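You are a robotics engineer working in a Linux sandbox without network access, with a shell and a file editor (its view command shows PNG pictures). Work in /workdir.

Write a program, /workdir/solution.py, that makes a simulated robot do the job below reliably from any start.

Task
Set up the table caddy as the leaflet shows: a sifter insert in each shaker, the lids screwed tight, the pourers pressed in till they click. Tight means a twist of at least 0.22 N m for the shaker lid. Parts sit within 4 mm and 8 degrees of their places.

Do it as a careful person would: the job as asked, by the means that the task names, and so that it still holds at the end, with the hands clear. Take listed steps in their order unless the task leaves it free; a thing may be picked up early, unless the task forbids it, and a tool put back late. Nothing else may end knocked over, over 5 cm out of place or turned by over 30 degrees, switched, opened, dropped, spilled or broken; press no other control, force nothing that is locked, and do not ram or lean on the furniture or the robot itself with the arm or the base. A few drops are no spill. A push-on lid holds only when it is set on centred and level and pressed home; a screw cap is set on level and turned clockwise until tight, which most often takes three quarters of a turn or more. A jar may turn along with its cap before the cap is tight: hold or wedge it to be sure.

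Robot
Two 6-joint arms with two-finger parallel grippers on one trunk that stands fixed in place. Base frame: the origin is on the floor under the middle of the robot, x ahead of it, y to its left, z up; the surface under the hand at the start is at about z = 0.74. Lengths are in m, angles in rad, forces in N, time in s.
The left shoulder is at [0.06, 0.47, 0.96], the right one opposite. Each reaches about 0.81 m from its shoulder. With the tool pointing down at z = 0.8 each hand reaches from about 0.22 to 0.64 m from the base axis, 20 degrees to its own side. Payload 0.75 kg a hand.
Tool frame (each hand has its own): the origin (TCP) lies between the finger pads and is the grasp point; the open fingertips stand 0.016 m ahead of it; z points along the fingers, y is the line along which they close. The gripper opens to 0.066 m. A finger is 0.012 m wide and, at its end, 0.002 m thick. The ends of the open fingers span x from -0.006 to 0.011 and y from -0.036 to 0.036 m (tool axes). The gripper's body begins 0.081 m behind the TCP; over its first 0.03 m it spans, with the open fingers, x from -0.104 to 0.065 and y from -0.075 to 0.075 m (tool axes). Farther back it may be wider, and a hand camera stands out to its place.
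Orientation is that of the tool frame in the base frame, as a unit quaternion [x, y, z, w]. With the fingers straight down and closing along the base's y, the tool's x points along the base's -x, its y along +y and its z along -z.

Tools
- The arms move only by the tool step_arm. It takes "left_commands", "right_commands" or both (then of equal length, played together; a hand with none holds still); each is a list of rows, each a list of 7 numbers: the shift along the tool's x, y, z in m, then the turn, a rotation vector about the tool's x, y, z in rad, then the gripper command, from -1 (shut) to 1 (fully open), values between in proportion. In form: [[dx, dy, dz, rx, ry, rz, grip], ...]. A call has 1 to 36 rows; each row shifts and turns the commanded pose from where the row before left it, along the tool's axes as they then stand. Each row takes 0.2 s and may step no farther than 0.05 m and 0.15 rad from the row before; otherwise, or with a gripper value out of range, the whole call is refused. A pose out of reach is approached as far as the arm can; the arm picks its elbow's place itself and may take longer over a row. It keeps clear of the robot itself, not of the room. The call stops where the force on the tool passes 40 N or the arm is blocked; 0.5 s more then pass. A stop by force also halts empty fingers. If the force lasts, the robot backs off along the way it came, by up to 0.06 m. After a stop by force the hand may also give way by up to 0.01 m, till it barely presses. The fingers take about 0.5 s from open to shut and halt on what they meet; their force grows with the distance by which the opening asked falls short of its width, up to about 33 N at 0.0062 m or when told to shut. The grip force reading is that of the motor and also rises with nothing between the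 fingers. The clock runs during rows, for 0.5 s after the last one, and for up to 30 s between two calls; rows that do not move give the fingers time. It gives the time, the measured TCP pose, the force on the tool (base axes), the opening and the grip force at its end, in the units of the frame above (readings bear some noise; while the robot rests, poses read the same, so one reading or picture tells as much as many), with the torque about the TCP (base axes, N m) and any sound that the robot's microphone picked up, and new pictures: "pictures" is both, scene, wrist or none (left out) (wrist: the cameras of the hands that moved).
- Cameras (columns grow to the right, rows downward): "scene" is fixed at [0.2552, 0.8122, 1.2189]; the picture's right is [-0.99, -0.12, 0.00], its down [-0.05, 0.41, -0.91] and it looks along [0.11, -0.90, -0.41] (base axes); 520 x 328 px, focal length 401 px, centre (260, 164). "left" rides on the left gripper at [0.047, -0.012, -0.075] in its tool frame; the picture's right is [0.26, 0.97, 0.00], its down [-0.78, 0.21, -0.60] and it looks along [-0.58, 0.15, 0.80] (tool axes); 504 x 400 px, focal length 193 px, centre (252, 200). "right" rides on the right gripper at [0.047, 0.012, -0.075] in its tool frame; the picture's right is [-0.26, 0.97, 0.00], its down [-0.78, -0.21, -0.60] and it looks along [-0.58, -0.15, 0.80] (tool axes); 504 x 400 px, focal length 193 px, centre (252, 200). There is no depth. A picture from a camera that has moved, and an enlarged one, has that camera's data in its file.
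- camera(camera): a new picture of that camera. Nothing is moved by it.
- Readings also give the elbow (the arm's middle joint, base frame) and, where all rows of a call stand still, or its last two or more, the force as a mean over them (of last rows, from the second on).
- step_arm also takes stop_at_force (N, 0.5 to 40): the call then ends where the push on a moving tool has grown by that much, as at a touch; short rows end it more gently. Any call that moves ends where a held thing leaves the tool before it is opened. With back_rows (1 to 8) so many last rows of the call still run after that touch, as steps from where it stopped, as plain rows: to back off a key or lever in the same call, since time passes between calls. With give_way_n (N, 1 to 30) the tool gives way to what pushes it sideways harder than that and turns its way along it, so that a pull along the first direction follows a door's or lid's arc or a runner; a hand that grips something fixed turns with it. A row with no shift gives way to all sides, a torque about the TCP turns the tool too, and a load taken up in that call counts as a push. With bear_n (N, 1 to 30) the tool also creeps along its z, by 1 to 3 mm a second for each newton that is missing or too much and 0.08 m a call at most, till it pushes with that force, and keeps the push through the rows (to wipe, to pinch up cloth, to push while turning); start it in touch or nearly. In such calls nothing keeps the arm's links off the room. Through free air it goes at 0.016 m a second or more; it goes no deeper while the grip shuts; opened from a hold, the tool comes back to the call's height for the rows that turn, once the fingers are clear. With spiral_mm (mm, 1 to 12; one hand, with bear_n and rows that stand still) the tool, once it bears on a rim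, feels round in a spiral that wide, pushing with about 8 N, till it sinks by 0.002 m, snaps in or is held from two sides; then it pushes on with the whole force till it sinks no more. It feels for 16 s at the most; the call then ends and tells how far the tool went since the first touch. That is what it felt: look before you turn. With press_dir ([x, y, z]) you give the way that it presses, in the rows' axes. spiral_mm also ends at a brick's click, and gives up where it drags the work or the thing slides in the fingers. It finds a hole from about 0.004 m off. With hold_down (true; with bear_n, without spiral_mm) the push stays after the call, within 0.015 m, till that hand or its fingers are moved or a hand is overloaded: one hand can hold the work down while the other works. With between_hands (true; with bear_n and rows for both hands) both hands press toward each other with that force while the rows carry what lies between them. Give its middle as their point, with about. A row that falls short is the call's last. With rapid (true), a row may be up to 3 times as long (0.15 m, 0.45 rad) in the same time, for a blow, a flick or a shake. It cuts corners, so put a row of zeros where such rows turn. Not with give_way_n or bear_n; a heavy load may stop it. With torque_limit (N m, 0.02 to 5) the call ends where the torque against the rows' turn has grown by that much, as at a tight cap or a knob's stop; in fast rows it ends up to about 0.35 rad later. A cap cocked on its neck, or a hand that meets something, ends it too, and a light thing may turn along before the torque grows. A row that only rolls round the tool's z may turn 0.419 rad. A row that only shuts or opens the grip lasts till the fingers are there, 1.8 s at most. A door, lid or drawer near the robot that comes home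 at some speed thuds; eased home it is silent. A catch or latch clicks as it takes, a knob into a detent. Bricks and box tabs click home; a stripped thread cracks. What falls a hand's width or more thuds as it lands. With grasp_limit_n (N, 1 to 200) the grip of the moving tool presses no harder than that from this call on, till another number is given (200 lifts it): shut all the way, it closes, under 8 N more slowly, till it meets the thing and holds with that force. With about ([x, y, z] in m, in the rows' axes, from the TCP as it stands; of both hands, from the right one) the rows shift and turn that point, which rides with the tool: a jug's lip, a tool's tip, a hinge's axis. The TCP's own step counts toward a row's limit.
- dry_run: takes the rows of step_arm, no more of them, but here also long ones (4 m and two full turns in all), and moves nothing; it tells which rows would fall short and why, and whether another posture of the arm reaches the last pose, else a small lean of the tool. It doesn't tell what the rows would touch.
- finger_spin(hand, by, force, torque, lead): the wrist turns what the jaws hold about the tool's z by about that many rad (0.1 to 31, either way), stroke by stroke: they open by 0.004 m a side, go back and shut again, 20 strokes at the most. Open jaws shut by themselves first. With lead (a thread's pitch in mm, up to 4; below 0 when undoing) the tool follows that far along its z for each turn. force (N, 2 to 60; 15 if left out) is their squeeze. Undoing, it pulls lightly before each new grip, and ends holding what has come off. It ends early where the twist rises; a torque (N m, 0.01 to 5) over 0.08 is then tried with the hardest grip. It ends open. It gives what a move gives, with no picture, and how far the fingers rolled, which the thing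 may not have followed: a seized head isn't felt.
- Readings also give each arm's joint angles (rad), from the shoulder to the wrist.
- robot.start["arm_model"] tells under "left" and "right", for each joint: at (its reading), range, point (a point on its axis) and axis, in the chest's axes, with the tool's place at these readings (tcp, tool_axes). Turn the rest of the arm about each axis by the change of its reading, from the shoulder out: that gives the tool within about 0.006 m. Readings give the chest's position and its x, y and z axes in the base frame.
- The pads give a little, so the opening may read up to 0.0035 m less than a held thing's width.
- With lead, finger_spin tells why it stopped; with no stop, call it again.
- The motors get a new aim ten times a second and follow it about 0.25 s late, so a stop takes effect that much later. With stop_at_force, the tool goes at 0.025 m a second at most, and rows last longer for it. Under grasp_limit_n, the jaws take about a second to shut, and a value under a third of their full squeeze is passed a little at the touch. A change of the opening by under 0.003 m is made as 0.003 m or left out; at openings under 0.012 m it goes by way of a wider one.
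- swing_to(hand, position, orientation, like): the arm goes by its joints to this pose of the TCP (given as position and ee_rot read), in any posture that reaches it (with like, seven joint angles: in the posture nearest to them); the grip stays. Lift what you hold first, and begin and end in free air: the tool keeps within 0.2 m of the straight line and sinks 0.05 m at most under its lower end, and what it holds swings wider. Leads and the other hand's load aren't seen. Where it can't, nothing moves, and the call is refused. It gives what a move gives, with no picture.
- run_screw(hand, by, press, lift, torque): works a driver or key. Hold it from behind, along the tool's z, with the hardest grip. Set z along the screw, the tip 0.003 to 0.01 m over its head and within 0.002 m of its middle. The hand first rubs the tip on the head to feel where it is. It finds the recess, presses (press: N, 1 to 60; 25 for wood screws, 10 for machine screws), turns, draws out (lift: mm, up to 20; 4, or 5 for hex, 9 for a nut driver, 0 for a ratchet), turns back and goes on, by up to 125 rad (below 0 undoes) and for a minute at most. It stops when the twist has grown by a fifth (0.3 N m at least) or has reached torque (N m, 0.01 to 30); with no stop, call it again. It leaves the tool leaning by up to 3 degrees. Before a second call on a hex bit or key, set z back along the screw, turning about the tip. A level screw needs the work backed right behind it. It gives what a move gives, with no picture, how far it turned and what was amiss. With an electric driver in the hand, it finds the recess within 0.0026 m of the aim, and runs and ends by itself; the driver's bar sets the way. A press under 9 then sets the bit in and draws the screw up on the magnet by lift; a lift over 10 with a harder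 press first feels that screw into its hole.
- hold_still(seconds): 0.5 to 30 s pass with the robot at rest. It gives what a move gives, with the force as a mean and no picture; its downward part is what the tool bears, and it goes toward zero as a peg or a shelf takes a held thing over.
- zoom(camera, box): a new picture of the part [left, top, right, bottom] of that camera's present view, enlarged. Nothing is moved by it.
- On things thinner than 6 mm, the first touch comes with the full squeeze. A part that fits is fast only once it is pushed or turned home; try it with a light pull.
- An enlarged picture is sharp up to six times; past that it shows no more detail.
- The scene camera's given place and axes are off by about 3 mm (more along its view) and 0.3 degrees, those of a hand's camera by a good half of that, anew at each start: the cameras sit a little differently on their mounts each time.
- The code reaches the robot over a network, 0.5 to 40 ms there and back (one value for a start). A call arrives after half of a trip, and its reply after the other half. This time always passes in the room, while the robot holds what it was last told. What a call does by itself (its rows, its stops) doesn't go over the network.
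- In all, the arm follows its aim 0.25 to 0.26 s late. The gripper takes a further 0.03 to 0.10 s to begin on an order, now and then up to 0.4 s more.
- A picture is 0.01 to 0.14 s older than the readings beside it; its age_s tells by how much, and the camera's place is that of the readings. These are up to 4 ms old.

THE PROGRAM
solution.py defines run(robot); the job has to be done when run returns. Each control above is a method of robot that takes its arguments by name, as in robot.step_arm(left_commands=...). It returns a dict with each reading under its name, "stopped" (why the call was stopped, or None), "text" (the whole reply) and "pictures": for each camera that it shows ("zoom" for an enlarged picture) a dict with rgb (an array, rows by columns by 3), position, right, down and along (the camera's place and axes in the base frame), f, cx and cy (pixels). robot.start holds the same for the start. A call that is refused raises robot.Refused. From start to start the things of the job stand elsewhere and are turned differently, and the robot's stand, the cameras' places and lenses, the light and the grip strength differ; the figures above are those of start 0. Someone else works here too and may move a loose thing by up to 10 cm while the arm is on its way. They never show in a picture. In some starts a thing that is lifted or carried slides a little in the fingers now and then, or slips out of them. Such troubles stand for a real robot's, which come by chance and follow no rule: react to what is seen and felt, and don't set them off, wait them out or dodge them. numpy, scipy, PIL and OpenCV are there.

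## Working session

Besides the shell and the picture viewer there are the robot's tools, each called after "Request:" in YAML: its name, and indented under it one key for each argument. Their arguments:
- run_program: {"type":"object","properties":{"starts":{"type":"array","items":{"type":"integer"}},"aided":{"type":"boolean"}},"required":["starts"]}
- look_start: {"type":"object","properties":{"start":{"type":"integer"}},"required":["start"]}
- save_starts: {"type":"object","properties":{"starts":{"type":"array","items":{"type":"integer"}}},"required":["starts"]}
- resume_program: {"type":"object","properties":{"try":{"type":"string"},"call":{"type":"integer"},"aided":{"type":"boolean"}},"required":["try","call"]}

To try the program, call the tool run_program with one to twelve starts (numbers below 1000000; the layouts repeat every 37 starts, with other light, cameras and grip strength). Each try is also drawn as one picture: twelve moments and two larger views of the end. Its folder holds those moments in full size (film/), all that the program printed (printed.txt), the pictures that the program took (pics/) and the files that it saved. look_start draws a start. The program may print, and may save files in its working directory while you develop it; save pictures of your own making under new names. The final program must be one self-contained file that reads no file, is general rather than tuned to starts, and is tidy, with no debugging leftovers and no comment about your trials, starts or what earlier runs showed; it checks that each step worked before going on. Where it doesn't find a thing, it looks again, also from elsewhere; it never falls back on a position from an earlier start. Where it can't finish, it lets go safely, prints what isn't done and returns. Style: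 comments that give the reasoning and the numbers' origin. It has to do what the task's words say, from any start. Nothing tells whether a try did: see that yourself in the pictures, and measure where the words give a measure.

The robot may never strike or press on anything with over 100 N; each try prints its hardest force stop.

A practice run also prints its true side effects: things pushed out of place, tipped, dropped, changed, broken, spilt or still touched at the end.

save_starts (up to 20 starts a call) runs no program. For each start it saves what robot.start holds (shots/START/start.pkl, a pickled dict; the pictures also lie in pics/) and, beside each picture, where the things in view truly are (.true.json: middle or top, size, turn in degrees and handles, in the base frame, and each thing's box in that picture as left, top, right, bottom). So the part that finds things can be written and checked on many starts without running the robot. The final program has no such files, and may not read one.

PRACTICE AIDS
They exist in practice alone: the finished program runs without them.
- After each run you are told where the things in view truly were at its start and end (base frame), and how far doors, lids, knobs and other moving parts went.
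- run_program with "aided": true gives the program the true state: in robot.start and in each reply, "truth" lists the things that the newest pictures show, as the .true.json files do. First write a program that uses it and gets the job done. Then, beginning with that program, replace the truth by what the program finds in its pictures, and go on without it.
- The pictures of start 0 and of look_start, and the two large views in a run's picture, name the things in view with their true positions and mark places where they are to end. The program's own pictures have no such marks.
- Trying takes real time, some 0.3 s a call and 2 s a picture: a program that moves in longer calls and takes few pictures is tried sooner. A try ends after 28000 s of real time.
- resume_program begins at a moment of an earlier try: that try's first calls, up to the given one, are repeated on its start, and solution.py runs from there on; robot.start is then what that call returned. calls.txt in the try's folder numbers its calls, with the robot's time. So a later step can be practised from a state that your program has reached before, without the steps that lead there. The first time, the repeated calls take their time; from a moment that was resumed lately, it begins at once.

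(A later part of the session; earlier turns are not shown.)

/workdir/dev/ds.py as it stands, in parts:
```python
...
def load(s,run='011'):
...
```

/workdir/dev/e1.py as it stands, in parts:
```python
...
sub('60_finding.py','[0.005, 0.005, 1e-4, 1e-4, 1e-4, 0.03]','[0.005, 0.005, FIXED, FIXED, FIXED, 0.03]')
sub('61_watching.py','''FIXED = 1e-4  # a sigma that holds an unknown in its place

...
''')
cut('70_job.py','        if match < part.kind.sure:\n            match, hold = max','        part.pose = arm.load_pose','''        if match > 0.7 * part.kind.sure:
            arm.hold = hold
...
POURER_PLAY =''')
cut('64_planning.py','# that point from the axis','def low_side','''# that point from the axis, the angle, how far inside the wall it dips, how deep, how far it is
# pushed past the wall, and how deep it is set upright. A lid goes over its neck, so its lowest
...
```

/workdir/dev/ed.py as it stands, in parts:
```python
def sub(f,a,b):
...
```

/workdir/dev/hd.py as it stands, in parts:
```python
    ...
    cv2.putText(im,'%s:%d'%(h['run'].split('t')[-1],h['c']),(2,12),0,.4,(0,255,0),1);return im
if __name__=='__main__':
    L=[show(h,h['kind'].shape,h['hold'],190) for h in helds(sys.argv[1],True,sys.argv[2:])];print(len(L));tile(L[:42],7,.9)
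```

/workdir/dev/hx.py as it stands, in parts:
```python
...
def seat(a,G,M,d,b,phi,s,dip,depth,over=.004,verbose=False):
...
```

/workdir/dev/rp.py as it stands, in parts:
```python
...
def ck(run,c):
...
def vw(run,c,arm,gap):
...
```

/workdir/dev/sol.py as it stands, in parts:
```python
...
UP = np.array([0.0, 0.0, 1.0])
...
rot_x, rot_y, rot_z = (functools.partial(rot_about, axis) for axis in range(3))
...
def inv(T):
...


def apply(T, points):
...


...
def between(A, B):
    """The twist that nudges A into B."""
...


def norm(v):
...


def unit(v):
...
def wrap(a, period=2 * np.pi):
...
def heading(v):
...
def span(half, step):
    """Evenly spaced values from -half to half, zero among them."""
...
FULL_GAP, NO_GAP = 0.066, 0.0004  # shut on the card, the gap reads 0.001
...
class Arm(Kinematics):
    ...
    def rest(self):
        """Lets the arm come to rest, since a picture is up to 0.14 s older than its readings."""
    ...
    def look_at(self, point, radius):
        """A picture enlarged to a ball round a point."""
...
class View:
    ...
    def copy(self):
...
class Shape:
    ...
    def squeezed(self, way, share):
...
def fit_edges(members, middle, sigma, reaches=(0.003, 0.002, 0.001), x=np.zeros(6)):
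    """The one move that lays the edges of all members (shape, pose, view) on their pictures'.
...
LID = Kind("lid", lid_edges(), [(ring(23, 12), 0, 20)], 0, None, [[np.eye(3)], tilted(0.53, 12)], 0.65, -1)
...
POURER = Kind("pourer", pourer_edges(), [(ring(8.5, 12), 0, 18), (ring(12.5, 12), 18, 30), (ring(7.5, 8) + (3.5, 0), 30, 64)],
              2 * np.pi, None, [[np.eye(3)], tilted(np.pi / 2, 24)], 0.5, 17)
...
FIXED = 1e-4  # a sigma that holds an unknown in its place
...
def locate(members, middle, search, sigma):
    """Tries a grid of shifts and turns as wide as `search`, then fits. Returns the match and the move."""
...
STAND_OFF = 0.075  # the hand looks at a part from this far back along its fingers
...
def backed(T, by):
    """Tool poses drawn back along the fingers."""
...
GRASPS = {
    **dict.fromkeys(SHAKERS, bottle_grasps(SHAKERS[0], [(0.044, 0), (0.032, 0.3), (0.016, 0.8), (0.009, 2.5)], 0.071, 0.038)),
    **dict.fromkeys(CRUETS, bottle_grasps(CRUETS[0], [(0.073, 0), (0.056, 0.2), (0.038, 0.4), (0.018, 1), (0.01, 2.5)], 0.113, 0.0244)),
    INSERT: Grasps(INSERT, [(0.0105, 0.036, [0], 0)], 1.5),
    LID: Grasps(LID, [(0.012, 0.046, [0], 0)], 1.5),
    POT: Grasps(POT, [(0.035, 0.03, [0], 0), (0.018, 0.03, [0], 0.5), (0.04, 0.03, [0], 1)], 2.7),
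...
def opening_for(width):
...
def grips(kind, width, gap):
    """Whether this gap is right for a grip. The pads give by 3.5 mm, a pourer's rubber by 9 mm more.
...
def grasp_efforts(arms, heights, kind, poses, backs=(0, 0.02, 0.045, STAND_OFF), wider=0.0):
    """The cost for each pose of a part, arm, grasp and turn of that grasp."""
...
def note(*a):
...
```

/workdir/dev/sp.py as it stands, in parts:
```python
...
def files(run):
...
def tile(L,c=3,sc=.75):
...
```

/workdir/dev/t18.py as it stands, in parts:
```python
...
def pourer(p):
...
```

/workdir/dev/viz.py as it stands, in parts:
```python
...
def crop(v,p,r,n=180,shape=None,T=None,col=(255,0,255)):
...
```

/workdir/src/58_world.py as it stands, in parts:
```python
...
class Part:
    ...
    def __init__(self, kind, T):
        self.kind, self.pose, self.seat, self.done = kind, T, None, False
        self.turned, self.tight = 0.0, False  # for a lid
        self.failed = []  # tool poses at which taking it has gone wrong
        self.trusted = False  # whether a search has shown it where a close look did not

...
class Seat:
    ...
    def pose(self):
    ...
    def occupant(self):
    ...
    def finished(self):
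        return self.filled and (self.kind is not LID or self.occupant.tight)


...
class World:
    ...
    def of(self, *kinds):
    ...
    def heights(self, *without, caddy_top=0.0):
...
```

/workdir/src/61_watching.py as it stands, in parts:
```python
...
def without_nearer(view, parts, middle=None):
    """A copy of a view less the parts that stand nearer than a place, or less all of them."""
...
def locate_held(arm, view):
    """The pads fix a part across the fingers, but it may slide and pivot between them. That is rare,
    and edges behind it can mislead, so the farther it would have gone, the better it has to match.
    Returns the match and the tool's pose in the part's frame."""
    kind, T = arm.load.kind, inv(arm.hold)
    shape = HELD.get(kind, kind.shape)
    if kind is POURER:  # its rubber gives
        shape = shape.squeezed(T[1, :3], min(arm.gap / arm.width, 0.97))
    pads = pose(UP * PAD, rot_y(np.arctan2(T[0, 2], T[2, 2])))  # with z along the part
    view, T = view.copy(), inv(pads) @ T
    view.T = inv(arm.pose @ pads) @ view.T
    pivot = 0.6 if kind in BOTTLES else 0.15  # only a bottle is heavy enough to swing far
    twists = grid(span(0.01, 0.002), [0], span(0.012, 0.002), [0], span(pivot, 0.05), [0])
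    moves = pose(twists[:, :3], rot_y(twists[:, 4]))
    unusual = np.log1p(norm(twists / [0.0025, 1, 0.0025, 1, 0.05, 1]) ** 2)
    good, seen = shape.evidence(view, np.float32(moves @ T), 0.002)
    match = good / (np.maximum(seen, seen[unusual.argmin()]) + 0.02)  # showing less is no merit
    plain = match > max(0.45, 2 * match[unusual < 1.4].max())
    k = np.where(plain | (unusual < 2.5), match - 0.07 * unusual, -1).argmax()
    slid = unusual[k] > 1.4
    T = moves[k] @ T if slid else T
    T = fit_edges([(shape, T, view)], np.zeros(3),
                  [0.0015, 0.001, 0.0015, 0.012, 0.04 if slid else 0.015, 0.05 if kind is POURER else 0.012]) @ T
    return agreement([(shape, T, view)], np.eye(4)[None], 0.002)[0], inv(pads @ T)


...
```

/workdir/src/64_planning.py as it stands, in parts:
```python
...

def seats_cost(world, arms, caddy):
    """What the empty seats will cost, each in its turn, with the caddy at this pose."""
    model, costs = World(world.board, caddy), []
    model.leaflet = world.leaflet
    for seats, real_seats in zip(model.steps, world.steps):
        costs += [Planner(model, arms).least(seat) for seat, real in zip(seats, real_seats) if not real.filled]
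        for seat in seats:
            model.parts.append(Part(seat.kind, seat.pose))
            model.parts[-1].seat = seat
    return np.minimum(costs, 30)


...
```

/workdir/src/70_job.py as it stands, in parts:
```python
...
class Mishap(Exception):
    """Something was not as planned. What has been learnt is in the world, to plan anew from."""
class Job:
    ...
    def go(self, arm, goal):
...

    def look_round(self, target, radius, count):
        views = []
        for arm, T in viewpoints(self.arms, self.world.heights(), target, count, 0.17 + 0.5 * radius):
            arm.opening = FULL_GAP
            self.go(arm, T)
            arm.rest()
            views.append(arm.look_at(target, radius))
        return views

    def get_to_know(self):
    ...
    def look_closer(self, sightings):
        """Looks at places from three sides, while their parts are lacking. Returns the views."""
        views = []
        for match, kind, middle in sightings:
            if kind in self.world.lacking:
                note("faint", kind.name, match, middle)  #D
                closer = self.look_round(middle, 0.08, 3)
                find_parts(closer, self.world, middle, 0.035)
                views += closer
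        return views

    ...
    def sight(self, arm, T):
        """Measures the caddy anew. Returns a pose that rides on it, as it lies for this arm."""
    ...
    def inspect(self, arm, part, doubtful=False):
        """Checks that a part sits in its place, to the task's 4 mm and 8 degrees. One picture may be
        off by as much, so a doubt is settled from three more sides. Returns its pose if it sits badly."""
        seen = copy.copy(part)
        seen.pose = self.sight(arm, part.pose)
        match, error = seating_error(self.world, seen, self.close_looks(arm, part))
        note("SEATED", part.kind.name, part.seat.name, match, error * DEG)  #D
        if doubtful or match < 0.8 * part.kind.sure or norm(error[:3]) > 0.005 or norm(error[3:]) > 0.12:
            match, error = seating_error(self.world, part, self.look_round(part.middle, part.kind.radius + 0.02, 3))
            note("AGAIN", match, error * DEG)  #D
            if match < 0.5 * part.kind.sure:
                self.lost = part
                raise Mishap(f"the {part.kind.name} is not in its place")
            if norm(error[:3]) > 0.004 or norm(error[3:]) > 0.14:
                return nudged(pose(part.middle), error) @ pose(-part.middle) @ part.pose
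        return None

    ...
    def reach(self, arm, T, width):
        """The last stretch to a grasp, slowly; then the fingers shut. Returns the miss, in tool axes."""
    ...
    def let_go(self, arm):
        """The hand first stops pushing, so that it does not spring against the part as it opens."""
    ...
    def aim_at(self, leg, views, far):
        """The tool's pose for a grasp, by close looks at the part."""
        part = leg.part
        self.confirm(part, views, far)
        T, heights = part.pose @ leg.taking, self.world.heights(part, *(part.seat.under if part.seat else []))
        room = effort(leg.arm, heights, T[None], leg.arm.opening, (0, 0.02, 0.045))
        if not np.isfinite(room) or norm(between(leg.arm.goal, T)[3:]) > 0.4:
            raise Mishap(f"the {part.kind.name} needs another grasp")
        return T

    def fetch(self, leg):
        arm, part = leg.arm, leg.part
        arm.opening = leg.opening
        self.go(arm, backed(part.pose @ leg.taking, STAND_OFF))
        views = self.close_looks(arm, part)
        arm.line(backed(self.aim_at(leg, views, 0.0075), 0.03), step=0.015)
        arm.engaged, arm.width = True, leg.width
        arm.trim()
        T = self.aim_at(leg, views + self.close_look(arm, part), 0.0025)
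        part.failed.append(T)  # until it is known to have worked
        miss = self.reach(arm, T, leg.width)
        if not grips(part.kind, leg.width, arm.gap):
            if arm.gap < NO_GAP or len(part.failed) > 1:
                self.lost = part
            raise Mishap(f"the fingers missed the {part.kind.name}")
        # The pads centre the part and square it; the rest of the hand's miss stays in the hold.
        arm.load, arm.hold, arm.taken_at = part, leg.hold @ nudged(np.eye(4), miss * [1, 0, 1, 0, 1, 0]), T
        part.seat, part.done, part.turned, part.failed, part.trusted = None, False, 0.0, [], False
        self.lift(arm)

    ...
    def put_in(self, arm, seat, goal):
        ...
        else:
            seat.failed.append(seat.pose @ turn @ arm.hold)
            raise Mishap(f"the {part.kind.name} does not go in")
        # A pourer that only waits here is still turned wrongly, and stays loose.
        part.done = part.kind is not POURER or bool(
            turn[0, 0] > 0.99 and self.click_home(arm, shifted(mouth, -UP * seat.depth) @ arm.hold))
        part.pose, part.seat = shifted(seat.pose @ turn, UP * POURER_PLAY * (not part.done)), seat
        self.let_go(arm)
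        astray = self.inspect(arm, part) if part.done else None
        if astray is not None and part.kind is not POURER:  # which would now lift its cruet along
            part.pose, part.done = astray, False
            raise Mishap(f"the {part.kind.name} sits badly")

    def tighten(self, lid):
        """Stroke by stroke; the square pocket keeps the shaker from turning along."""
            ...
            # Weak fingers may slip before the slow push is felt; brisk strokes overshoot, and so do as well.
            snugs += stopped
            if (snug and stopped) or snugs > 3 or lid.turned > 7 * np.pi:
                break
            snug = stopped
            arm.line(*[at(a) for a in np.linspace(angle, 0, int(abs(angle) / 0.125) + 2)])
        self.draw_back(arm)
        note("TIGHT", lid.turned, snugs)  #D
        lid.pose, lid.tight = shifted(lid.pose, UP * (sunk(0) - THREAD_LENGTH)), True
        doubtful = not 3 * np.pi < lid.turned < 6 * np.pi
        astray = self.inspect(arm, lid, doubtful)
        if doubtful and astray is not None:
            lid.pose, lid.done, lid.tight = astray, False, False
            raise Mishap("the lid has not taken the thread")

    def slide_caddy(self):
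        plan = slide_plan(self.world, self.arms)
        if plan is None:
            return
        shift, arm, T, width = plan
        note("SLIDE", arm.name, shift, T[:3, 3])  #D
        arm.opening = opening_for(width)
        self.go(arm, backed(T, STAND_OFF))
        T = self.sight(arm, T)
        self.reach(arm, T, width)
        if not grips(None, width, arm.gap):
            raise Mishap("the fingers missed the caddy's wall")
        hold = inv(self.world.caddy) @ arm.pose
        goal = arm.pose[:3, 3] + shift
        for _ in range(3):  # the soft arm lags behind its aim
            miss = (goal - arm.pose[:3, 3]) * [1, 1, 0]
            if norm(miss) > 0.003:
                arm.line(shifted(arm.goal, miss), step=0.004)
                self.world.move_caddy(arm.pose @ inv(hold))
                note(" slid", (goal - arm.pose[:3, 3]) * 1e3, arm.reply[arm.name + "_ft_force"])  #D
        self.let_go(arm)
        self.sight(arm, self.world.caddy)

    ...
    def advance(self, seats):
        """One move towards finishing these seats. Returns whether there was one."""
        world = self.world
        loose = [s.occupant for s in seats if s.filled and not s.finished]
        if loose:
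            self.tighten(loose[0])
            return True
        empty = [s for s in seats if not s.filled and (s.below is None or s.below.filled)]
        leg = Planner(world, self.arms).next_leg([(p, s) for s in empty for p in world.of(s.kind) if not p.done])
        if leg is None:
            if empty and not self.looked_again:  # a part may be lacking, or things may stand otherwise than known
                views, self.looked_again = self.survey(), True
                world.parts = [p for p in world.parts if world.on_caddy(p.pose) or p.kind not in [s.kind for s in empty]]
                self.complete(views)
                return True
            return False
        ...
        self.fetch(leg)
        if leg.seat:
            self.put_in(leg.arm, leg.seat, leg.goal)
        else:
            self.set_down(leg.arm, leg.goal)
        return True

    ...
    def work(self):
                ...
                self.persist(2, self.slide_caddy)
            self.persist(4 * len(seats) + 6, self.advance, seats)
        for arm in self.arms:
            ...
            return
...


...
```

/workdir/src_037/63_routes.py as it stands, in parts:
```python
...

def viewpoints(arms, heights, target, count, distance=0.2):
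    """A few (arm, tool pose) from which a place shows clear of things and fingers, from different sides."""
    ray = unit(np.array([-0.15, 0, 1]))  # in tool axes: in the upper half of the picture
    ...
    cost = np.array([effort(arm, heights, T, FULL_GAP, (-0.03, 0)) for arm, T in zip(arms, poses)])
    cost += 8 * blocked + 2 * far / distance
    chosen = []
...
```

```bash
cd /workdir/dev; cat > t67.py <<'E'
from hd import *
def recs(s):
    run=f'045_start{s}';job=ck(run,9999);A={a.name:a for a in job.arms};R=pickle.load(open(f'/workdir/runs/{run}/rec.pkl','rb'));F=files(run)
    for r in R:
        c=max(k for k in F if k<=r['c']);r['v']=vw(run,c,A[r['arm']],r['gap']);r['run']=run
    return R
def shape_of(r):
    if r['gap']>.03: return POURER.seated
    y=(inv(r['T'])@r['tool'])[:3,1];return POURER.seated.squeezed(y,min(r['gap']/.0242,.97))
def fit1(r,tilt=FIXED):
    T=r['T'];sh=shape_of(r);mid=apply(T,POURER.middle)
    m,move=locate([(sh,T,r['v'])],mid,[.005,.005,0,0,0,.3],[.004,.004,.003,tilt,tilt,.3]);T=move@T
    T=fit_edges([(sh,T,r['v'])],apply(T,POURER.middle),[.003,.003,.002,tilt,tilt,.2])@T
    return m,T
if __name__=='__main__':
  L=[]
  for s in sys.argv[1:]:
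    for r in recs(s):
        m,T=fit1(r);d=np.degrees(between(r['T'],T)[5]);az=np.degrees(wrap(heading(T[:3,3]-r['v'].eye)-heading(T[:,0])))
        im=crop(r['v'],apply(T,UP*.044),.028,150,shape_of(r),T)[...,::-1].copy();cv2.putText(im,'%s %.0f az%.0f'%(r['tag'][:4],d,az),(2,12),0,.42,(0,160,0),1);L.append(im)
  tile(L,10,1)
E
python3 t67.py 156
```

```text
(no output)
```

View /workdir/m.png

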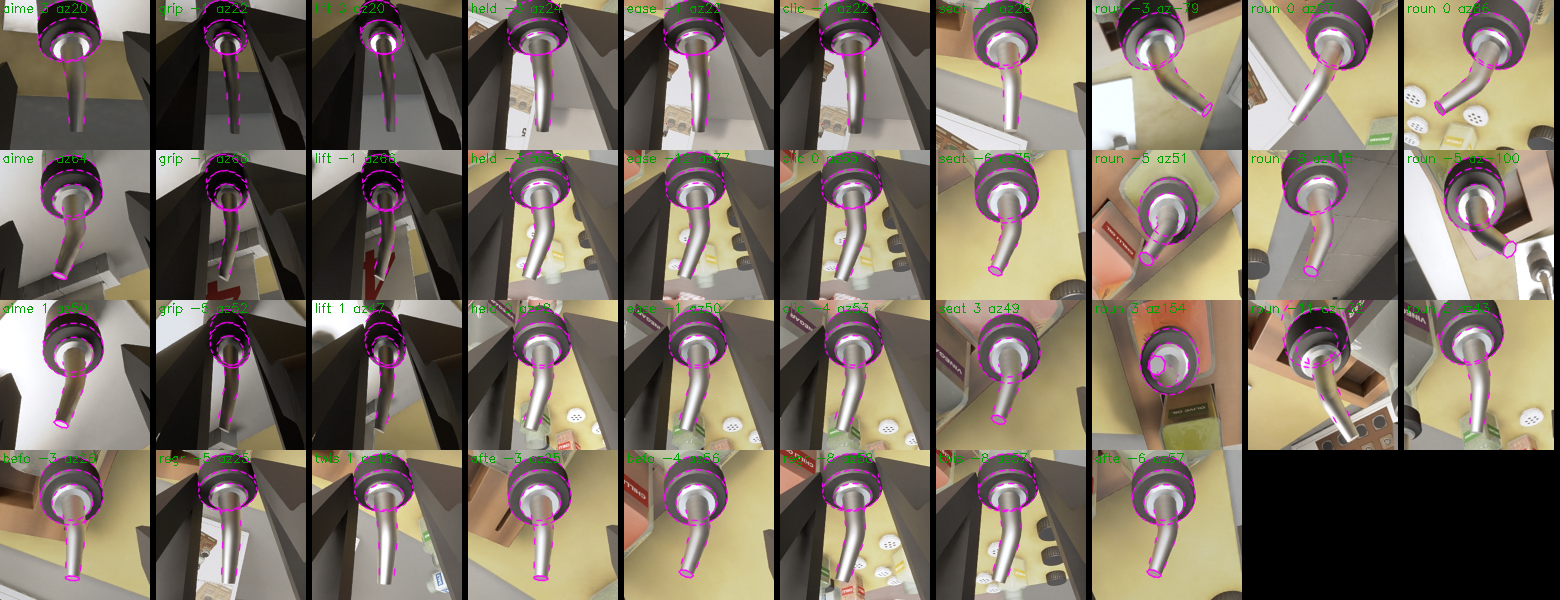

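```bash
cd /workdir/dev; export OMP_NUM_THREADS=1; cat > t68.py <<'E'
from t67 import *
for s in (147,148,149,150,152,153,154,156):
    line=''
    for r in recs(s):
        m,T=fit1(r);d=np.degrees(between(r['T'],T)[5]);ray=apply(T,UP*.05)-r['v'].eye;az=np.degrees(wrap(heading(ray)-heading(T[:,0])));el=np.degrees(np.arcsin(-unit(ray)[2]))
        if r['tag'] in('aimed','before'): line+='\n%d '%s
        line+=' %s%+3.0f'%(r['tag'][:2],d)+('(%4.0f,%2.0f,%.1f)'%(az,el,m) if r['tag'] in('seated','round','after') else '')
    print(line,end='')
E
python3 t68.py
```

```text
147  ai +0 gr +1 li +1 he +1 ea +3
147  ai -1 gr+20 li +1 he -5 ea +5 cl +3 se -1(  96,42,0.6) ro -2(  -7,39,0.6) ro +2( 156,81,0.8) ro +2(  58,37,0.6)
147  ai -2 gr+16 li +2 he +0 ea +1 cl +2 se -2(-180,67,0.8) ro +6(  17,42,0.6) ro -3(  93,40,0.7) ro -2( 160,39,0.7)
147  ai +1 gr+13 li +2 he +1 ea -6 cl -6 se -6( 119,52,0.7) ro -0(  22,40,0.6) ro -5(-168,39,0.7) ro -7( 105,43,0.7)
147  be -6 re +0 tw -3 af -8( 135,52,0.7)
147  be +1 re -0 tw+12 af +1(  23,52,0.6)
148  ai +0 gr -5 li -2 he -1 ea -1 cl -3 se -3( 163,33,0.6) ro -3(  -2,39,0.6) ro -4(  96,41,0.7) ro -2(-174,58,0.7)
148  ai -0 gr -2 li -1 he -5 ea -8 cl -5 se -5( 162,42,0.6) ro -4(  29,39,0.6) ro -5( 165,39,0.6) ro -6(  95,36,0.6)
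148  ai -0 gr -2 li-15 he-22 ea +3 cl +2 se +5( 118,59,0.7) ro +4(  84,55,0.7) ro +7(-178,38,0.7) ro +6(  -9,73,0.7)
148  be -3 re -0 tw -7 af -3(  40,41,0.5)
148  be +4 re -0 tw +5 af +3( 107,52,0.7)
149  ai +0 gr -0 li+23 he -4 ea -2 cl +5 se -2(-175,40,0.7) ro -1( 180,73,0.8) ro +3(   1,38,0.6) ro -2( -67,46,0.6)
149  ai +0 gr -5 li+14 he -3 ea -3 cl -2 se -3( 180,50,0.7) ro -2( -23,38,0.6) ro -1(   6,87,0.8) ro -3(-172,37,0.6)
149  ai +0 gr +0 li -0 he -0 ea -0 cl -2 se -1(-157,62,0.7) ro -2(   7,36,0.6) ro -1( 147,74,0.7) ro +1(-103,44,0.6)
149  be -4 re +2 tw +2 af -6(  13,51,0.5)
149  be -1 re -2 tw -3 af -3( 174,52,0.7)
150  ai -1 gr +3 li +1 he+16 ea-10 cl -6 se -2(  96,41,0.7) ro -2( 153,77,0.8) ro -2( -54,36,0.6) ro -1(-146,36,0.5)
150  ai -1 gr -1 li -4 he +3 ea +3 cl +5 se+14(  25,33,0.6) ro +7(  -1,36,0.6) ro +9(-105,38,0.6) ro +6(  87,56,0.7)
150  ai +1 gr -4 li -7 he -2 ea -8 cl -7 se -3(  28,42,0.6) ro -4( 168,85,0.8) ro -4(  40,36,0.6) ro +1(-116,36,0.6)
150  be -1 re-17 tw +3 af -2( -81,51,0.6)
150  be +6 re -0 tw +8 af +5( -27,51,0.7)
152  ai -0 gr -1 li +9 he -3 ea +4
152  ai +2 gr+15 li+11 he +3 ea +1 cl +2 se -1(   7,42,0.6) ro +0( 114,63,0.7) ro +0( -10,41,0.6) ro -1(  61,41,0.7)
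152  ai -1 gr +0 li +3 he +2 ea +0 cl+31 se -8(-178,68,0.8) ro -7( 103,54,0.6) ro -0(  -9,41,0.6) ro -8(-159,48,0.6)
152  ai +0 gr +1 li -2 he -1 ea -1 cl -1 se -1( 161,41,0.7) ro +1(  16,48,0.6) ro -2( 162,41,0.6) ro -3(  95,38,0.6)
152  be +0 re +8 tw-26 af -0(  23,51,0.6)
152  be +8 re +8 tw+13 af+10(  12,43,0.5)
153  ai +0 gr +4 li +3 he +3 ea +3 cl +2 se +3(-174,42,0.7) ro +3(  16,38,0.7) ro -0( 128,41,0.7) ro +3(-173,39,0.7)
153  ai +0 gr -1 li -2 he -3 ea -2 cl -4 se -3( 164,51,0.7) ro -3( 134,40,0.7) ro -1(  53,42,0.6) ro -2(-138,40,0.7)
153  ai -1 gr +1 li +1 he +0 ea -1 cl -0 se -2(-158,60,0.7) ro -2(  96,74,0.7) ro -1(-138,40,0.7) ro -3(  35,37,0.6)
153  be -3 re -5 tw -6 af -5( 147,52,0.7)
153  be +2 re +2 tw -1 af +1( 144,42,0.6)
154  ai -1 gr -4 li +0 he +5 ea+14 cl+15 se +6( -27,41,0.6) ro -4( 174,40,0.7) ro -4( -48,39,0.6) ro -5(  14,39,0.6)
154  ai +1 gr -3 li-25 he+38 ea -9 cl+19 se-14(   7,50,0.5) ro-11( -11,41,0.5) ro-10(-125,60,0.7) ro-11(  49,40,0.6)
154  ai -1 gr -2 li -3 he +1 ea +0 cl -2 se -0(-130,62,0.7) ro -2(-138,79,0.8) ro -3(  39,39,0.7) ro+12( -64,39,0.6)
154  be-12 re-16 tw-13 af -9(   1,50,0.6)
154  be+11 re -0 tw -5 af -4(-155,42,0.6)
156  ai +3 gr -1 li +0 he -3 ea -1 cl -1 se -1(  26,43,0.7) ro -3( -79,38,0.6) ro +0(  27,39,0.7) ro +0(  86,38,0.7)
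156  ai +1 gr -1 li -1 he -3 ea-12 cl +0 se -6(  75,48,0.7) ro -5(  51,74,0.8) ro -8( 115,37,0.6) ro -5(-100,57,0.6)
156  ai +1 gr -5 li +1 he +0 ea -1 cl -4 se +3(  49,60,0.7) ro +3( 154,74,0.8) ro-11( -32,40,0.6) ro +3(  43,37,0.7)
156  be -3 re -5 tw +1 af -3(  25,51,0.7)
156  be -4 re -8 tw -8 af -6(  57,51,0.7)
```

```bash
cd /workdir/dev; export OMP_NUM_THREADS=1; cat > e.py <<'E'
from ed import *
open('/workdir/src/61_watching.py','a').write('''

def spout_turn(world, pourer, views):
    """The match of a pourer in its cruet, and how far it is turned from where it is thought to be.
    A millimetre at its tip makes 7 degrees, and two views differ by as much in place; so each view
    is also fitted by itself, and the middle value counts."""
    def fit(T, some, far):
        match, move = locate([(pourer.shape, T, v) for v in some], pourer.middle,
                             [0.005, 0.005, 0, 0, 0, far], [0.004, 0.004, 0.003, FIXED, FIXED, 0.2 + far])
        return match, move @ T

    views = [without_nearer(v, world.parts, pourer.middle) for v in views]
    T = fit(pourer.pose, views, np.pi)[1]
    fits = [fit(T, [v], 0.15) for v in views]
    match, turn = np.median([(m, between(T, found)[5]) for m, found in fits], 0)
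    return match, between(pourer.pose, T)[5] + turn
''')
sub('63_routes.py','''def viewpoints(arms, heights, target, count, distance=0.2):
    """A few (arm, tool pose) from which a place shows clear of things and fingers, from different sides."""''',
'''def viewpoints(arms, heights, target, count, distance=0.2, front=np.zeros(3)):
    """A few (arm, tool pose) from which a place shows clear of things and fingers: from different
    sides, and rather from its front."""''')
sub('63_routes.py','''8 * blocked + 2 * far / distance''','''8 * blocked + 2 * far / distance + 4 * looks @ front''')
sub('58_world.py','''        self.turned, self.tight = 0.0, False  # for a lid
''','''        # A lid is then turned till it is tight, and a pourer till it points the right way.
        self.turned, self.strokes, self.finished = 0.0, 0, False
''')
sub('58_world.py','(self.kind is not LID or self.occupant.tight)','(self.kind not in (LID, POURER) or self.occupant.finished)')
sub('70_job.py','lid.pose, lid.tight = shifted','lid.pose, lid.finished = shifted')
sub('70_job.py','lid.pose, lid.done, lid.tight = astray','lid.pose, lid.done, lid.finished = astray')
sub('64_planning.py','''def seats_cost(''','''def spout_plan(world, arms, pourer, angle):
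    """The arm, and the run of tool poses, for turning a pourer where it sits."""
    grasps, poses = GRASPS[POURER], pourer.pose @ pose(R=rot_z(np.linspace(0, angle, 3)))
    cost = grasp_efforts(arms, world.heights(pourer, *pourer.seat.under), POURER, poses).max(0)[..., 0]
    cost += grasps.cost + grasps.seat_cost
    a, g = np.unravel_index(cost.argmin(), cost.shape)
    return arms[a] if np.isfinite(cost[a, g]) else None, poses @ grasps.poses[g, 0]


def seats_cost(''')
sub('70_job.py','''    def look_round(self, target, radius, count):
        views = []
        for arm, T in viewpoints(self.arms, self.world.heights(), target, count, 0.17 + 0.5 * radius):
            arm.opening = FULL_GAP
            self.go(arm, T)
            arm.rest()
            views.append(arm.look_at(target, radius))
        return views
''','''    def look_round(self, target, radius, **wishes):
        """Three close views of a place."""
        views = []
        for arm, T in viewpoints(self.arms, self.world.heights(), target, 3, 0.17 + 0.5 * radius, **wishes):
            arm.opening = FULL_GAP
            self.go(arm, T)
            arm.rest()
            views.append(arm.look_at(target, radius))
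        if not views:
            raise Mishap("no hand gets to see the place")
        return views
''')
sub('70_job.py','self.look_round(middle, 0.08, 3)','self.look_round(middle, 0.08)')
sub('70_job.py','part.kind.radius + 0.02, 3))','part.kind.radius + 0.02))')
sub('70_job.py','''        astray = self.inspect(arm, part) if part.done else None
        if astray is not None and part.kind is not POURER:  # which would now lift its cruet along
''','''        astray = None if part.kind is POURER else self.inspect(arm, part)
        if astray is not None:
''')
sub('70_job.py','''    def slide_caddy(self):''','''    def point(self, pourer):
        """A pourer rolls by some degrees on its way in, and can still be turned once it has clicked.
        Its spout is measured best from the front or from above."""
        world, place = self.world, pourer.seat.pose
        match, turn = spout_turn(world, pourer, self.look_round(pourer.middle, 0.045, front=pourer.pose[:3, 0]))
        if match < 0.6 * POURER.sure and not pourer.trusted:
            self.lost = pourer
            raise Mishap("the pourer is not in its place")
        pourer.pose = pourer.pose @ pose(R=rot_z(turn))
        miss = wrap(heading(place[:, 0]) - heading(pourer.pose[:, 0]))
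        angle = np.clip(miss, -0.6, 0.6)
        arm, run = spout_plan(world, self.arms, pourer, angle)
        note("POINT", pourer.seat.name, match, np.degrees(miss), arm and arm.name)  #D
        # Of the task's 8 degrees, 3 are aimed for; 6 do where it is hard to turn.
        pourer.finished = abs(miss) < (0.105 if arm is None or pourer.strokes > 1 else 0.052)
        if pourer.finished:
            return
        if arm is None:
            raise Mishap("no hand can turn the pourer")
        pourer.strokes += 1
        arm.opening = opening_for(GRASPS[POURER].width[0])
        self.go(arm, backed(run[0], STAND_OFF))
        run = self.sight(arm, run[0]) @ inv(run[0]) @ run
        self.reach(arm, run[0], GRASPS[POURER].width[0])
        if not grips(POURER, arm.width, arm.gap):
            raise Mishap("the fingers missed the pourer")
        arm.line(*run[1:], step=0.004)
        pourer.pose = pourer.pose @ pose(R=rot_z(angle))
        self.let_go(arm)

    def slide_caddy(self):''')
sub('70_job.py','''            self.tighten(loose[0])
''','''            (self.tighten if loose[0].kind is LID else self.point)(loose[0])
''')
sub('70_job.py','4 * len(seats) + 6','6 * len(seats) + 8')
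sub('70_job.py','''            raise Mishap(f"the {part.kind.name} needs another grasp")''','''            part.failed.append(T)
            raise Mishap(f"the {part.kind.name} needs another grasp")''')
sub('61_watching.py','span(0.012, 0.002), [0], span(pivot','np.arange(-10, 7) * 0.002, [0], span(pivot')
E
python3 e.py; cd ..; python3 build.py; cd dev; grep -n "look_round\|\.tight" ../src/*.py; cat > t68.py <<'E'
from t67 import *
import time
for s in (147,148,149,150,152,153,154,156):
    R=recs(s);W=ck(R[0]['run'],9999).world
    for i,r in enumerate(R):
        if r['tag']!='seated': continue
        p=min(W.of(POURER),key=lambda p:norm(p.pose[:3,3]-r['T'][:3,3]));V=[x['v'] for x in R[i+1:i+4]];out=[];t=time.time()
        for a in (0,1.5,3.1):
            p.pose=r['T']@pose(R=rot_z(a));m,turn=spout_turn(W,p,V);out.append(np.degrees(wrap(turn+a)))
        print(s,round(m,2),np.round(out,1),round(time.time()-t,1))
E
python3 t68.py
```

```text
../src/60_finding.py:191:def look_round(kind, views, world, middle, far):
../src/60_finding.py:253:                polish(kind, views, T, 0, 0, 0.002), look_round(kind, views, world, middle, 0.007), key=lambda f: f[0]))
../src/60_finding.py:254:            if any(look_round(rival, views, world, middle, 0.035)[0] > match for rival in world.lacking
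../src/70_job.py:73:    def look_round(self, target, radius, **wishes):
../src/70_job.py:107:                closer = self.look_round(middle, 0.08)
../src/70_job.py:216:            match, error = seating_error(self.world, part, self.look_round(part.middle, part.kind.radius + 0.02))
../src/70_job.py:485:        match, turn = spout_turn(world, pourer, self.look_round(pourer.middle, 0.045, front=pourer.pose[:3, 0]))
../src/70_job.py:561:            (self.tighten if loose[0].kind is LID else self.point)(loose[0])
147 0.65 [  2.2   2.4 -28.4] 0.2
147 0.53 [-1.9 -1.9  0.3] 0.2
147 0.66 [-4.8 -5.  -4.7] 0.3
148 0.66 [-3.  -2.9 -2.9] 0.2
148 0.64 [-4.7 -4.7 -4.9] 0.2
148 0.69 [6.4 6.4 6.4] 0.2
149 0.58 [-1.2 -1.2 -1.2] 0.2
149 0.62 [ -3.1 107.9 110.3] 0.2
149 0.57 [-1.4 -1.4 -1.4] 0.2
150 0.65 [-0.7 -0.6 -0.6] 0.2
150 0.64 [ 8.9  8.9 70.8] 0.2
150 0.65 [-3.  -2.7 -3.1] 0.2
152 0.66 [ 0.1 -0.2 -0.2] 0.2
152 0.61 [ -6.8  -6.8 173.1] 0.2
152 0.57 [-1.8 -1.8 -2.1] 0.2
153 0.67 [2.9 2.7 2.7] 0.2
153 0.63 [-2.3 -2.2 30. ] 0.2
153 0.68 [-2.2 -2.2 -2.2] 0.2
154 0.63 [-3.7 29.  29.4] 0.2
154 0.66 [-11.1 -11.1 -11. ] 0.2
154 0.64 [-1.6 -1.6 93.4] 0.2
156 0.64 [-0.  -0.1 69.4] 0.2
156 0.62 [-7.8 37.3 59.3] 0.2
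156 0.72 [  30.3   34.  -110.7] 0.2
```

```bash
cd /workdir && wc -l src/*.py && cat src/61_watching.py
```

```text
   114 src/10_geometry.py
    80 src/20_kinematics.py
   194 src/25_arm.py
   142 src/30_views.py
   189 src/40_calibration.py
   268 src/50_shapes.py
    85 src/55_kinds.py
   170 src/58_world.py
   264 src/60_finding.py
   109 src/61_watching.py
   148 src/62_hand.py
    58 src/63_routes.py
   273 src/64_planning.py
   611 src/70_job.py
  2705 total
# ---------------------------------------------------------------- close looks at known things

def without_nearer(view, parts, middle=None):
    """A copy of a view less the parts that stand nearer than a place, or less all of them."""
    view = view.copy()
    limit = np.inf if middle is None else norm(middle - view.eye) - 1e-4
    hide([view], [s for p in parts if norm(p.middle - view.eye) < limit for s in p.solids])
    return view


def agreement(members, moves, straddle):
    """From 0 to 1 for each move: how well the members (shape, pose, view) show after it."""
    good, seen = np.hstack([sum(np.array(shape.evidence(view, np.float32(some @ T), straddle)) for shape, T, view in members)
                            for some in np.array_split(moves, len(moves) // 600 + 1)])
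    return good / (seen + 0.02)


def locate(members, middle, search, sigma):
    """Tries a grid of shifts and turns as wide as `search`, then fits. Returns the match and the move."""
    twists = grid(*(span(far, step) for far, step in zip(search, [0.0025] * 3 + [0.05] * 3)))
    moves = pose(middle + twists[:, :3], Rotation.from_rotvec(twists[:, 3:]).as_matrix()) @ pose(-middle)
    scores = agreement(members, moves, 0.003) / (1 + 0.025 * norm(twists / sigma) ** 2)
    move = fit_edges(members, middle, sigma, x=twists[scores.argmax()])
    return agreement(members, move[None], 0.002)[0], move


def locate_part(world, part, views, far=0.0075):
    """A part that rests on something, within `far` of where it is thought to be. Returns the match and its pose."""
    views = [without_nearer(v, world.parts, part.middle) for v in views]
    turns, tilt = bool(part.kind.period) or part.pose[2, 2] < 0.99, tilt_play(part.kind, part.pose)
    match, move = locate([(part.shape, part.pose, v) for v in views], part.middle,
                         [far, far, 0, *tilt * (part.kind is CARD), 0.15 * turns],
                         [0.004, 0.004, 0.0005 if part.kind is CARD else 0.001, *tilt, 0.08 if turns else FIXED])
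    return match, move @ part.pose


def locate_held(arm, view):
    """The pads fix a part across the fingers, but it may slide and pivot between them. That is rare,
    and edges behind it can mislead, so the farther it would have gone, the better it has to match.
    Returns the match and the tool's pose in the part's frame."""
    kind, T = arm.load.kind, inv(arm.hold)
    shape = HELD.get(kind, kind.shape)
    if kind is POURER:  # its rubber gives
        shape = shape.squeezed(T[1, :3], min(arm.gap / arm.width, 0.97))
    pads = pose(UP * PAD, rot_y(np.arctan2(T[0, 2], T[2, 2])))  # with z along the part
    view, T = view.copy(), inv(pads) @ T
    view.T = inv(arm.pose @ pads) @ view.T
    pivot = 0.6 if kind in BOTTLES else 0.15  # only a bottle is heavy enough to swing far
    twists = grid(span(0.01, 0.002), [0], np.arange(-10, 7) * 0.002, [0], span(pivot, 0.05), [0])
    moves = pose(twists[:, :3], rot_y(twists[:, 4]))
    unusual = np.log1p(norm(twists / [0.0025, 1, 0.0025, 1, 0.05, 1]) ** 2)
    good, seen = shape.evidence(view, np.float32(moves @ T), 0.002)
    match = good / (np.maximum(seen, seen[unusual.argmin()]) + 0.02)  # showing less is no merit
    plain = match > max(0.45, 2 * match[unusual < 1.4].max())
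    k = np.where(plain | (unusual < 2.5), match - 0.07 * unusual, -1).argmax()
    slid = unusual[k] > 1.4
    T = moves[k] @ T if slid else T
    T = fit_edges([(shape, T, view)], np.zeros(3),
                  [0.0015, 0.001, 0.0015, 0.012, 0.04 if slid else 0.015, 0.05 if kind is POURER else 0.012]) @ T
    return agreement([(shape, T, view)], np.eye(4)[None], 0.002)[0], inv(pads @ T)


def locate_caddy(world, views, middle):
    """The caddy with all that sits in it. Returns the match and its pose as these views have it;
    its height and tilt take up what error the arm still has in this posture."""
    members = [(CADDY, world.caddy, without_nearer(v, world.parts)) for v in views]
    members += [(p.shape, p.pose, without_nearer(v, world.parts, p.middle)) for v in views for p in world.parts if p.done]
    match, move = locate(members, middle, [0.005, 0.005, 0, 0, 0, 0.05], [0.004, 0.004, 0.0012, 0.006, 0.006, 0.03])
    return match, move @ world.caddy


def find_caddy(world, views, middle):
    """For a caddy that may have slid by 0.1 m and turned. Returns the match and its pose.
    A shift by one pocket looks much alike, so the best few places are compared with its parts in it."""
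    last = world.caddy
    tries = grid(span(0.11, 0.005), span(0.11, 0.005), span(0.4, 0.05))
    poses = pose(last[:3, 3] + tries * [1, 1, 0], rot_z(tries[:, 2] + heading(last[:, 0])))
    scores, found = CADDY.match(views, poses, 0.005), []
    for _ in range(3):
        k = scores.argmax()
        model = copy.copy(world)
        model.parts = [copy.copy(p) for p in world.parts]
        model.move_caddy(poses[k])
        found.append(locate_caddy(model, views, middle))
        scores[norm(tries - tries[k]) < 0.06] = 0
    return max(found, key=lambda f: f[0])


def seating_error(world, part, views):
    """The match of a part in its seat, and the twist from where it belongs to where it is."""
    members = [(part.shape, part.pose, without_nearer(v, world.parts, part.middle)) for v in views]
    match, move = locate(members, part.middle, [0, 0, 0.005, 0, 0, 0], [0.002, 0.002, 0.004, 0.08, 0.08, 0.08 if part.kind.period else FIXED])
    return match, between(pose(part.middle), move @ pose(part.middle))


def spout_turn(world, pourer, views):
    """The match of a pourer in its cruet, and how far it is turned from where it is thought to be.
    A millimetre at its tip makes 7 degrees, and two views differ by as much in place; so each view
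    is also fitted by itself, and the middle value counts."""
    def fit(T, some, far):
        match, move = locate([(pourer.shape, T, v) for v in some], pourer.middle,
                             [0.005, 0.005, 0, 0, 0, far], [0.004, 0.004, 0.003, FIXED, FIXED, 0.2 + far])
        return match, move @ T

    views = [without_nearer(v, world.parts, pourer.middle) for v in views]
    T = fit(pourer.pose, views, np.pi)[1]
    fits = [fit(T, [v], 0.15) for v in views]
    match, turn = np.median([(m, between(T, found)[5]) for m, found in fits], 0)
    return match, between(pourer.pose, T)[5] + turn
```

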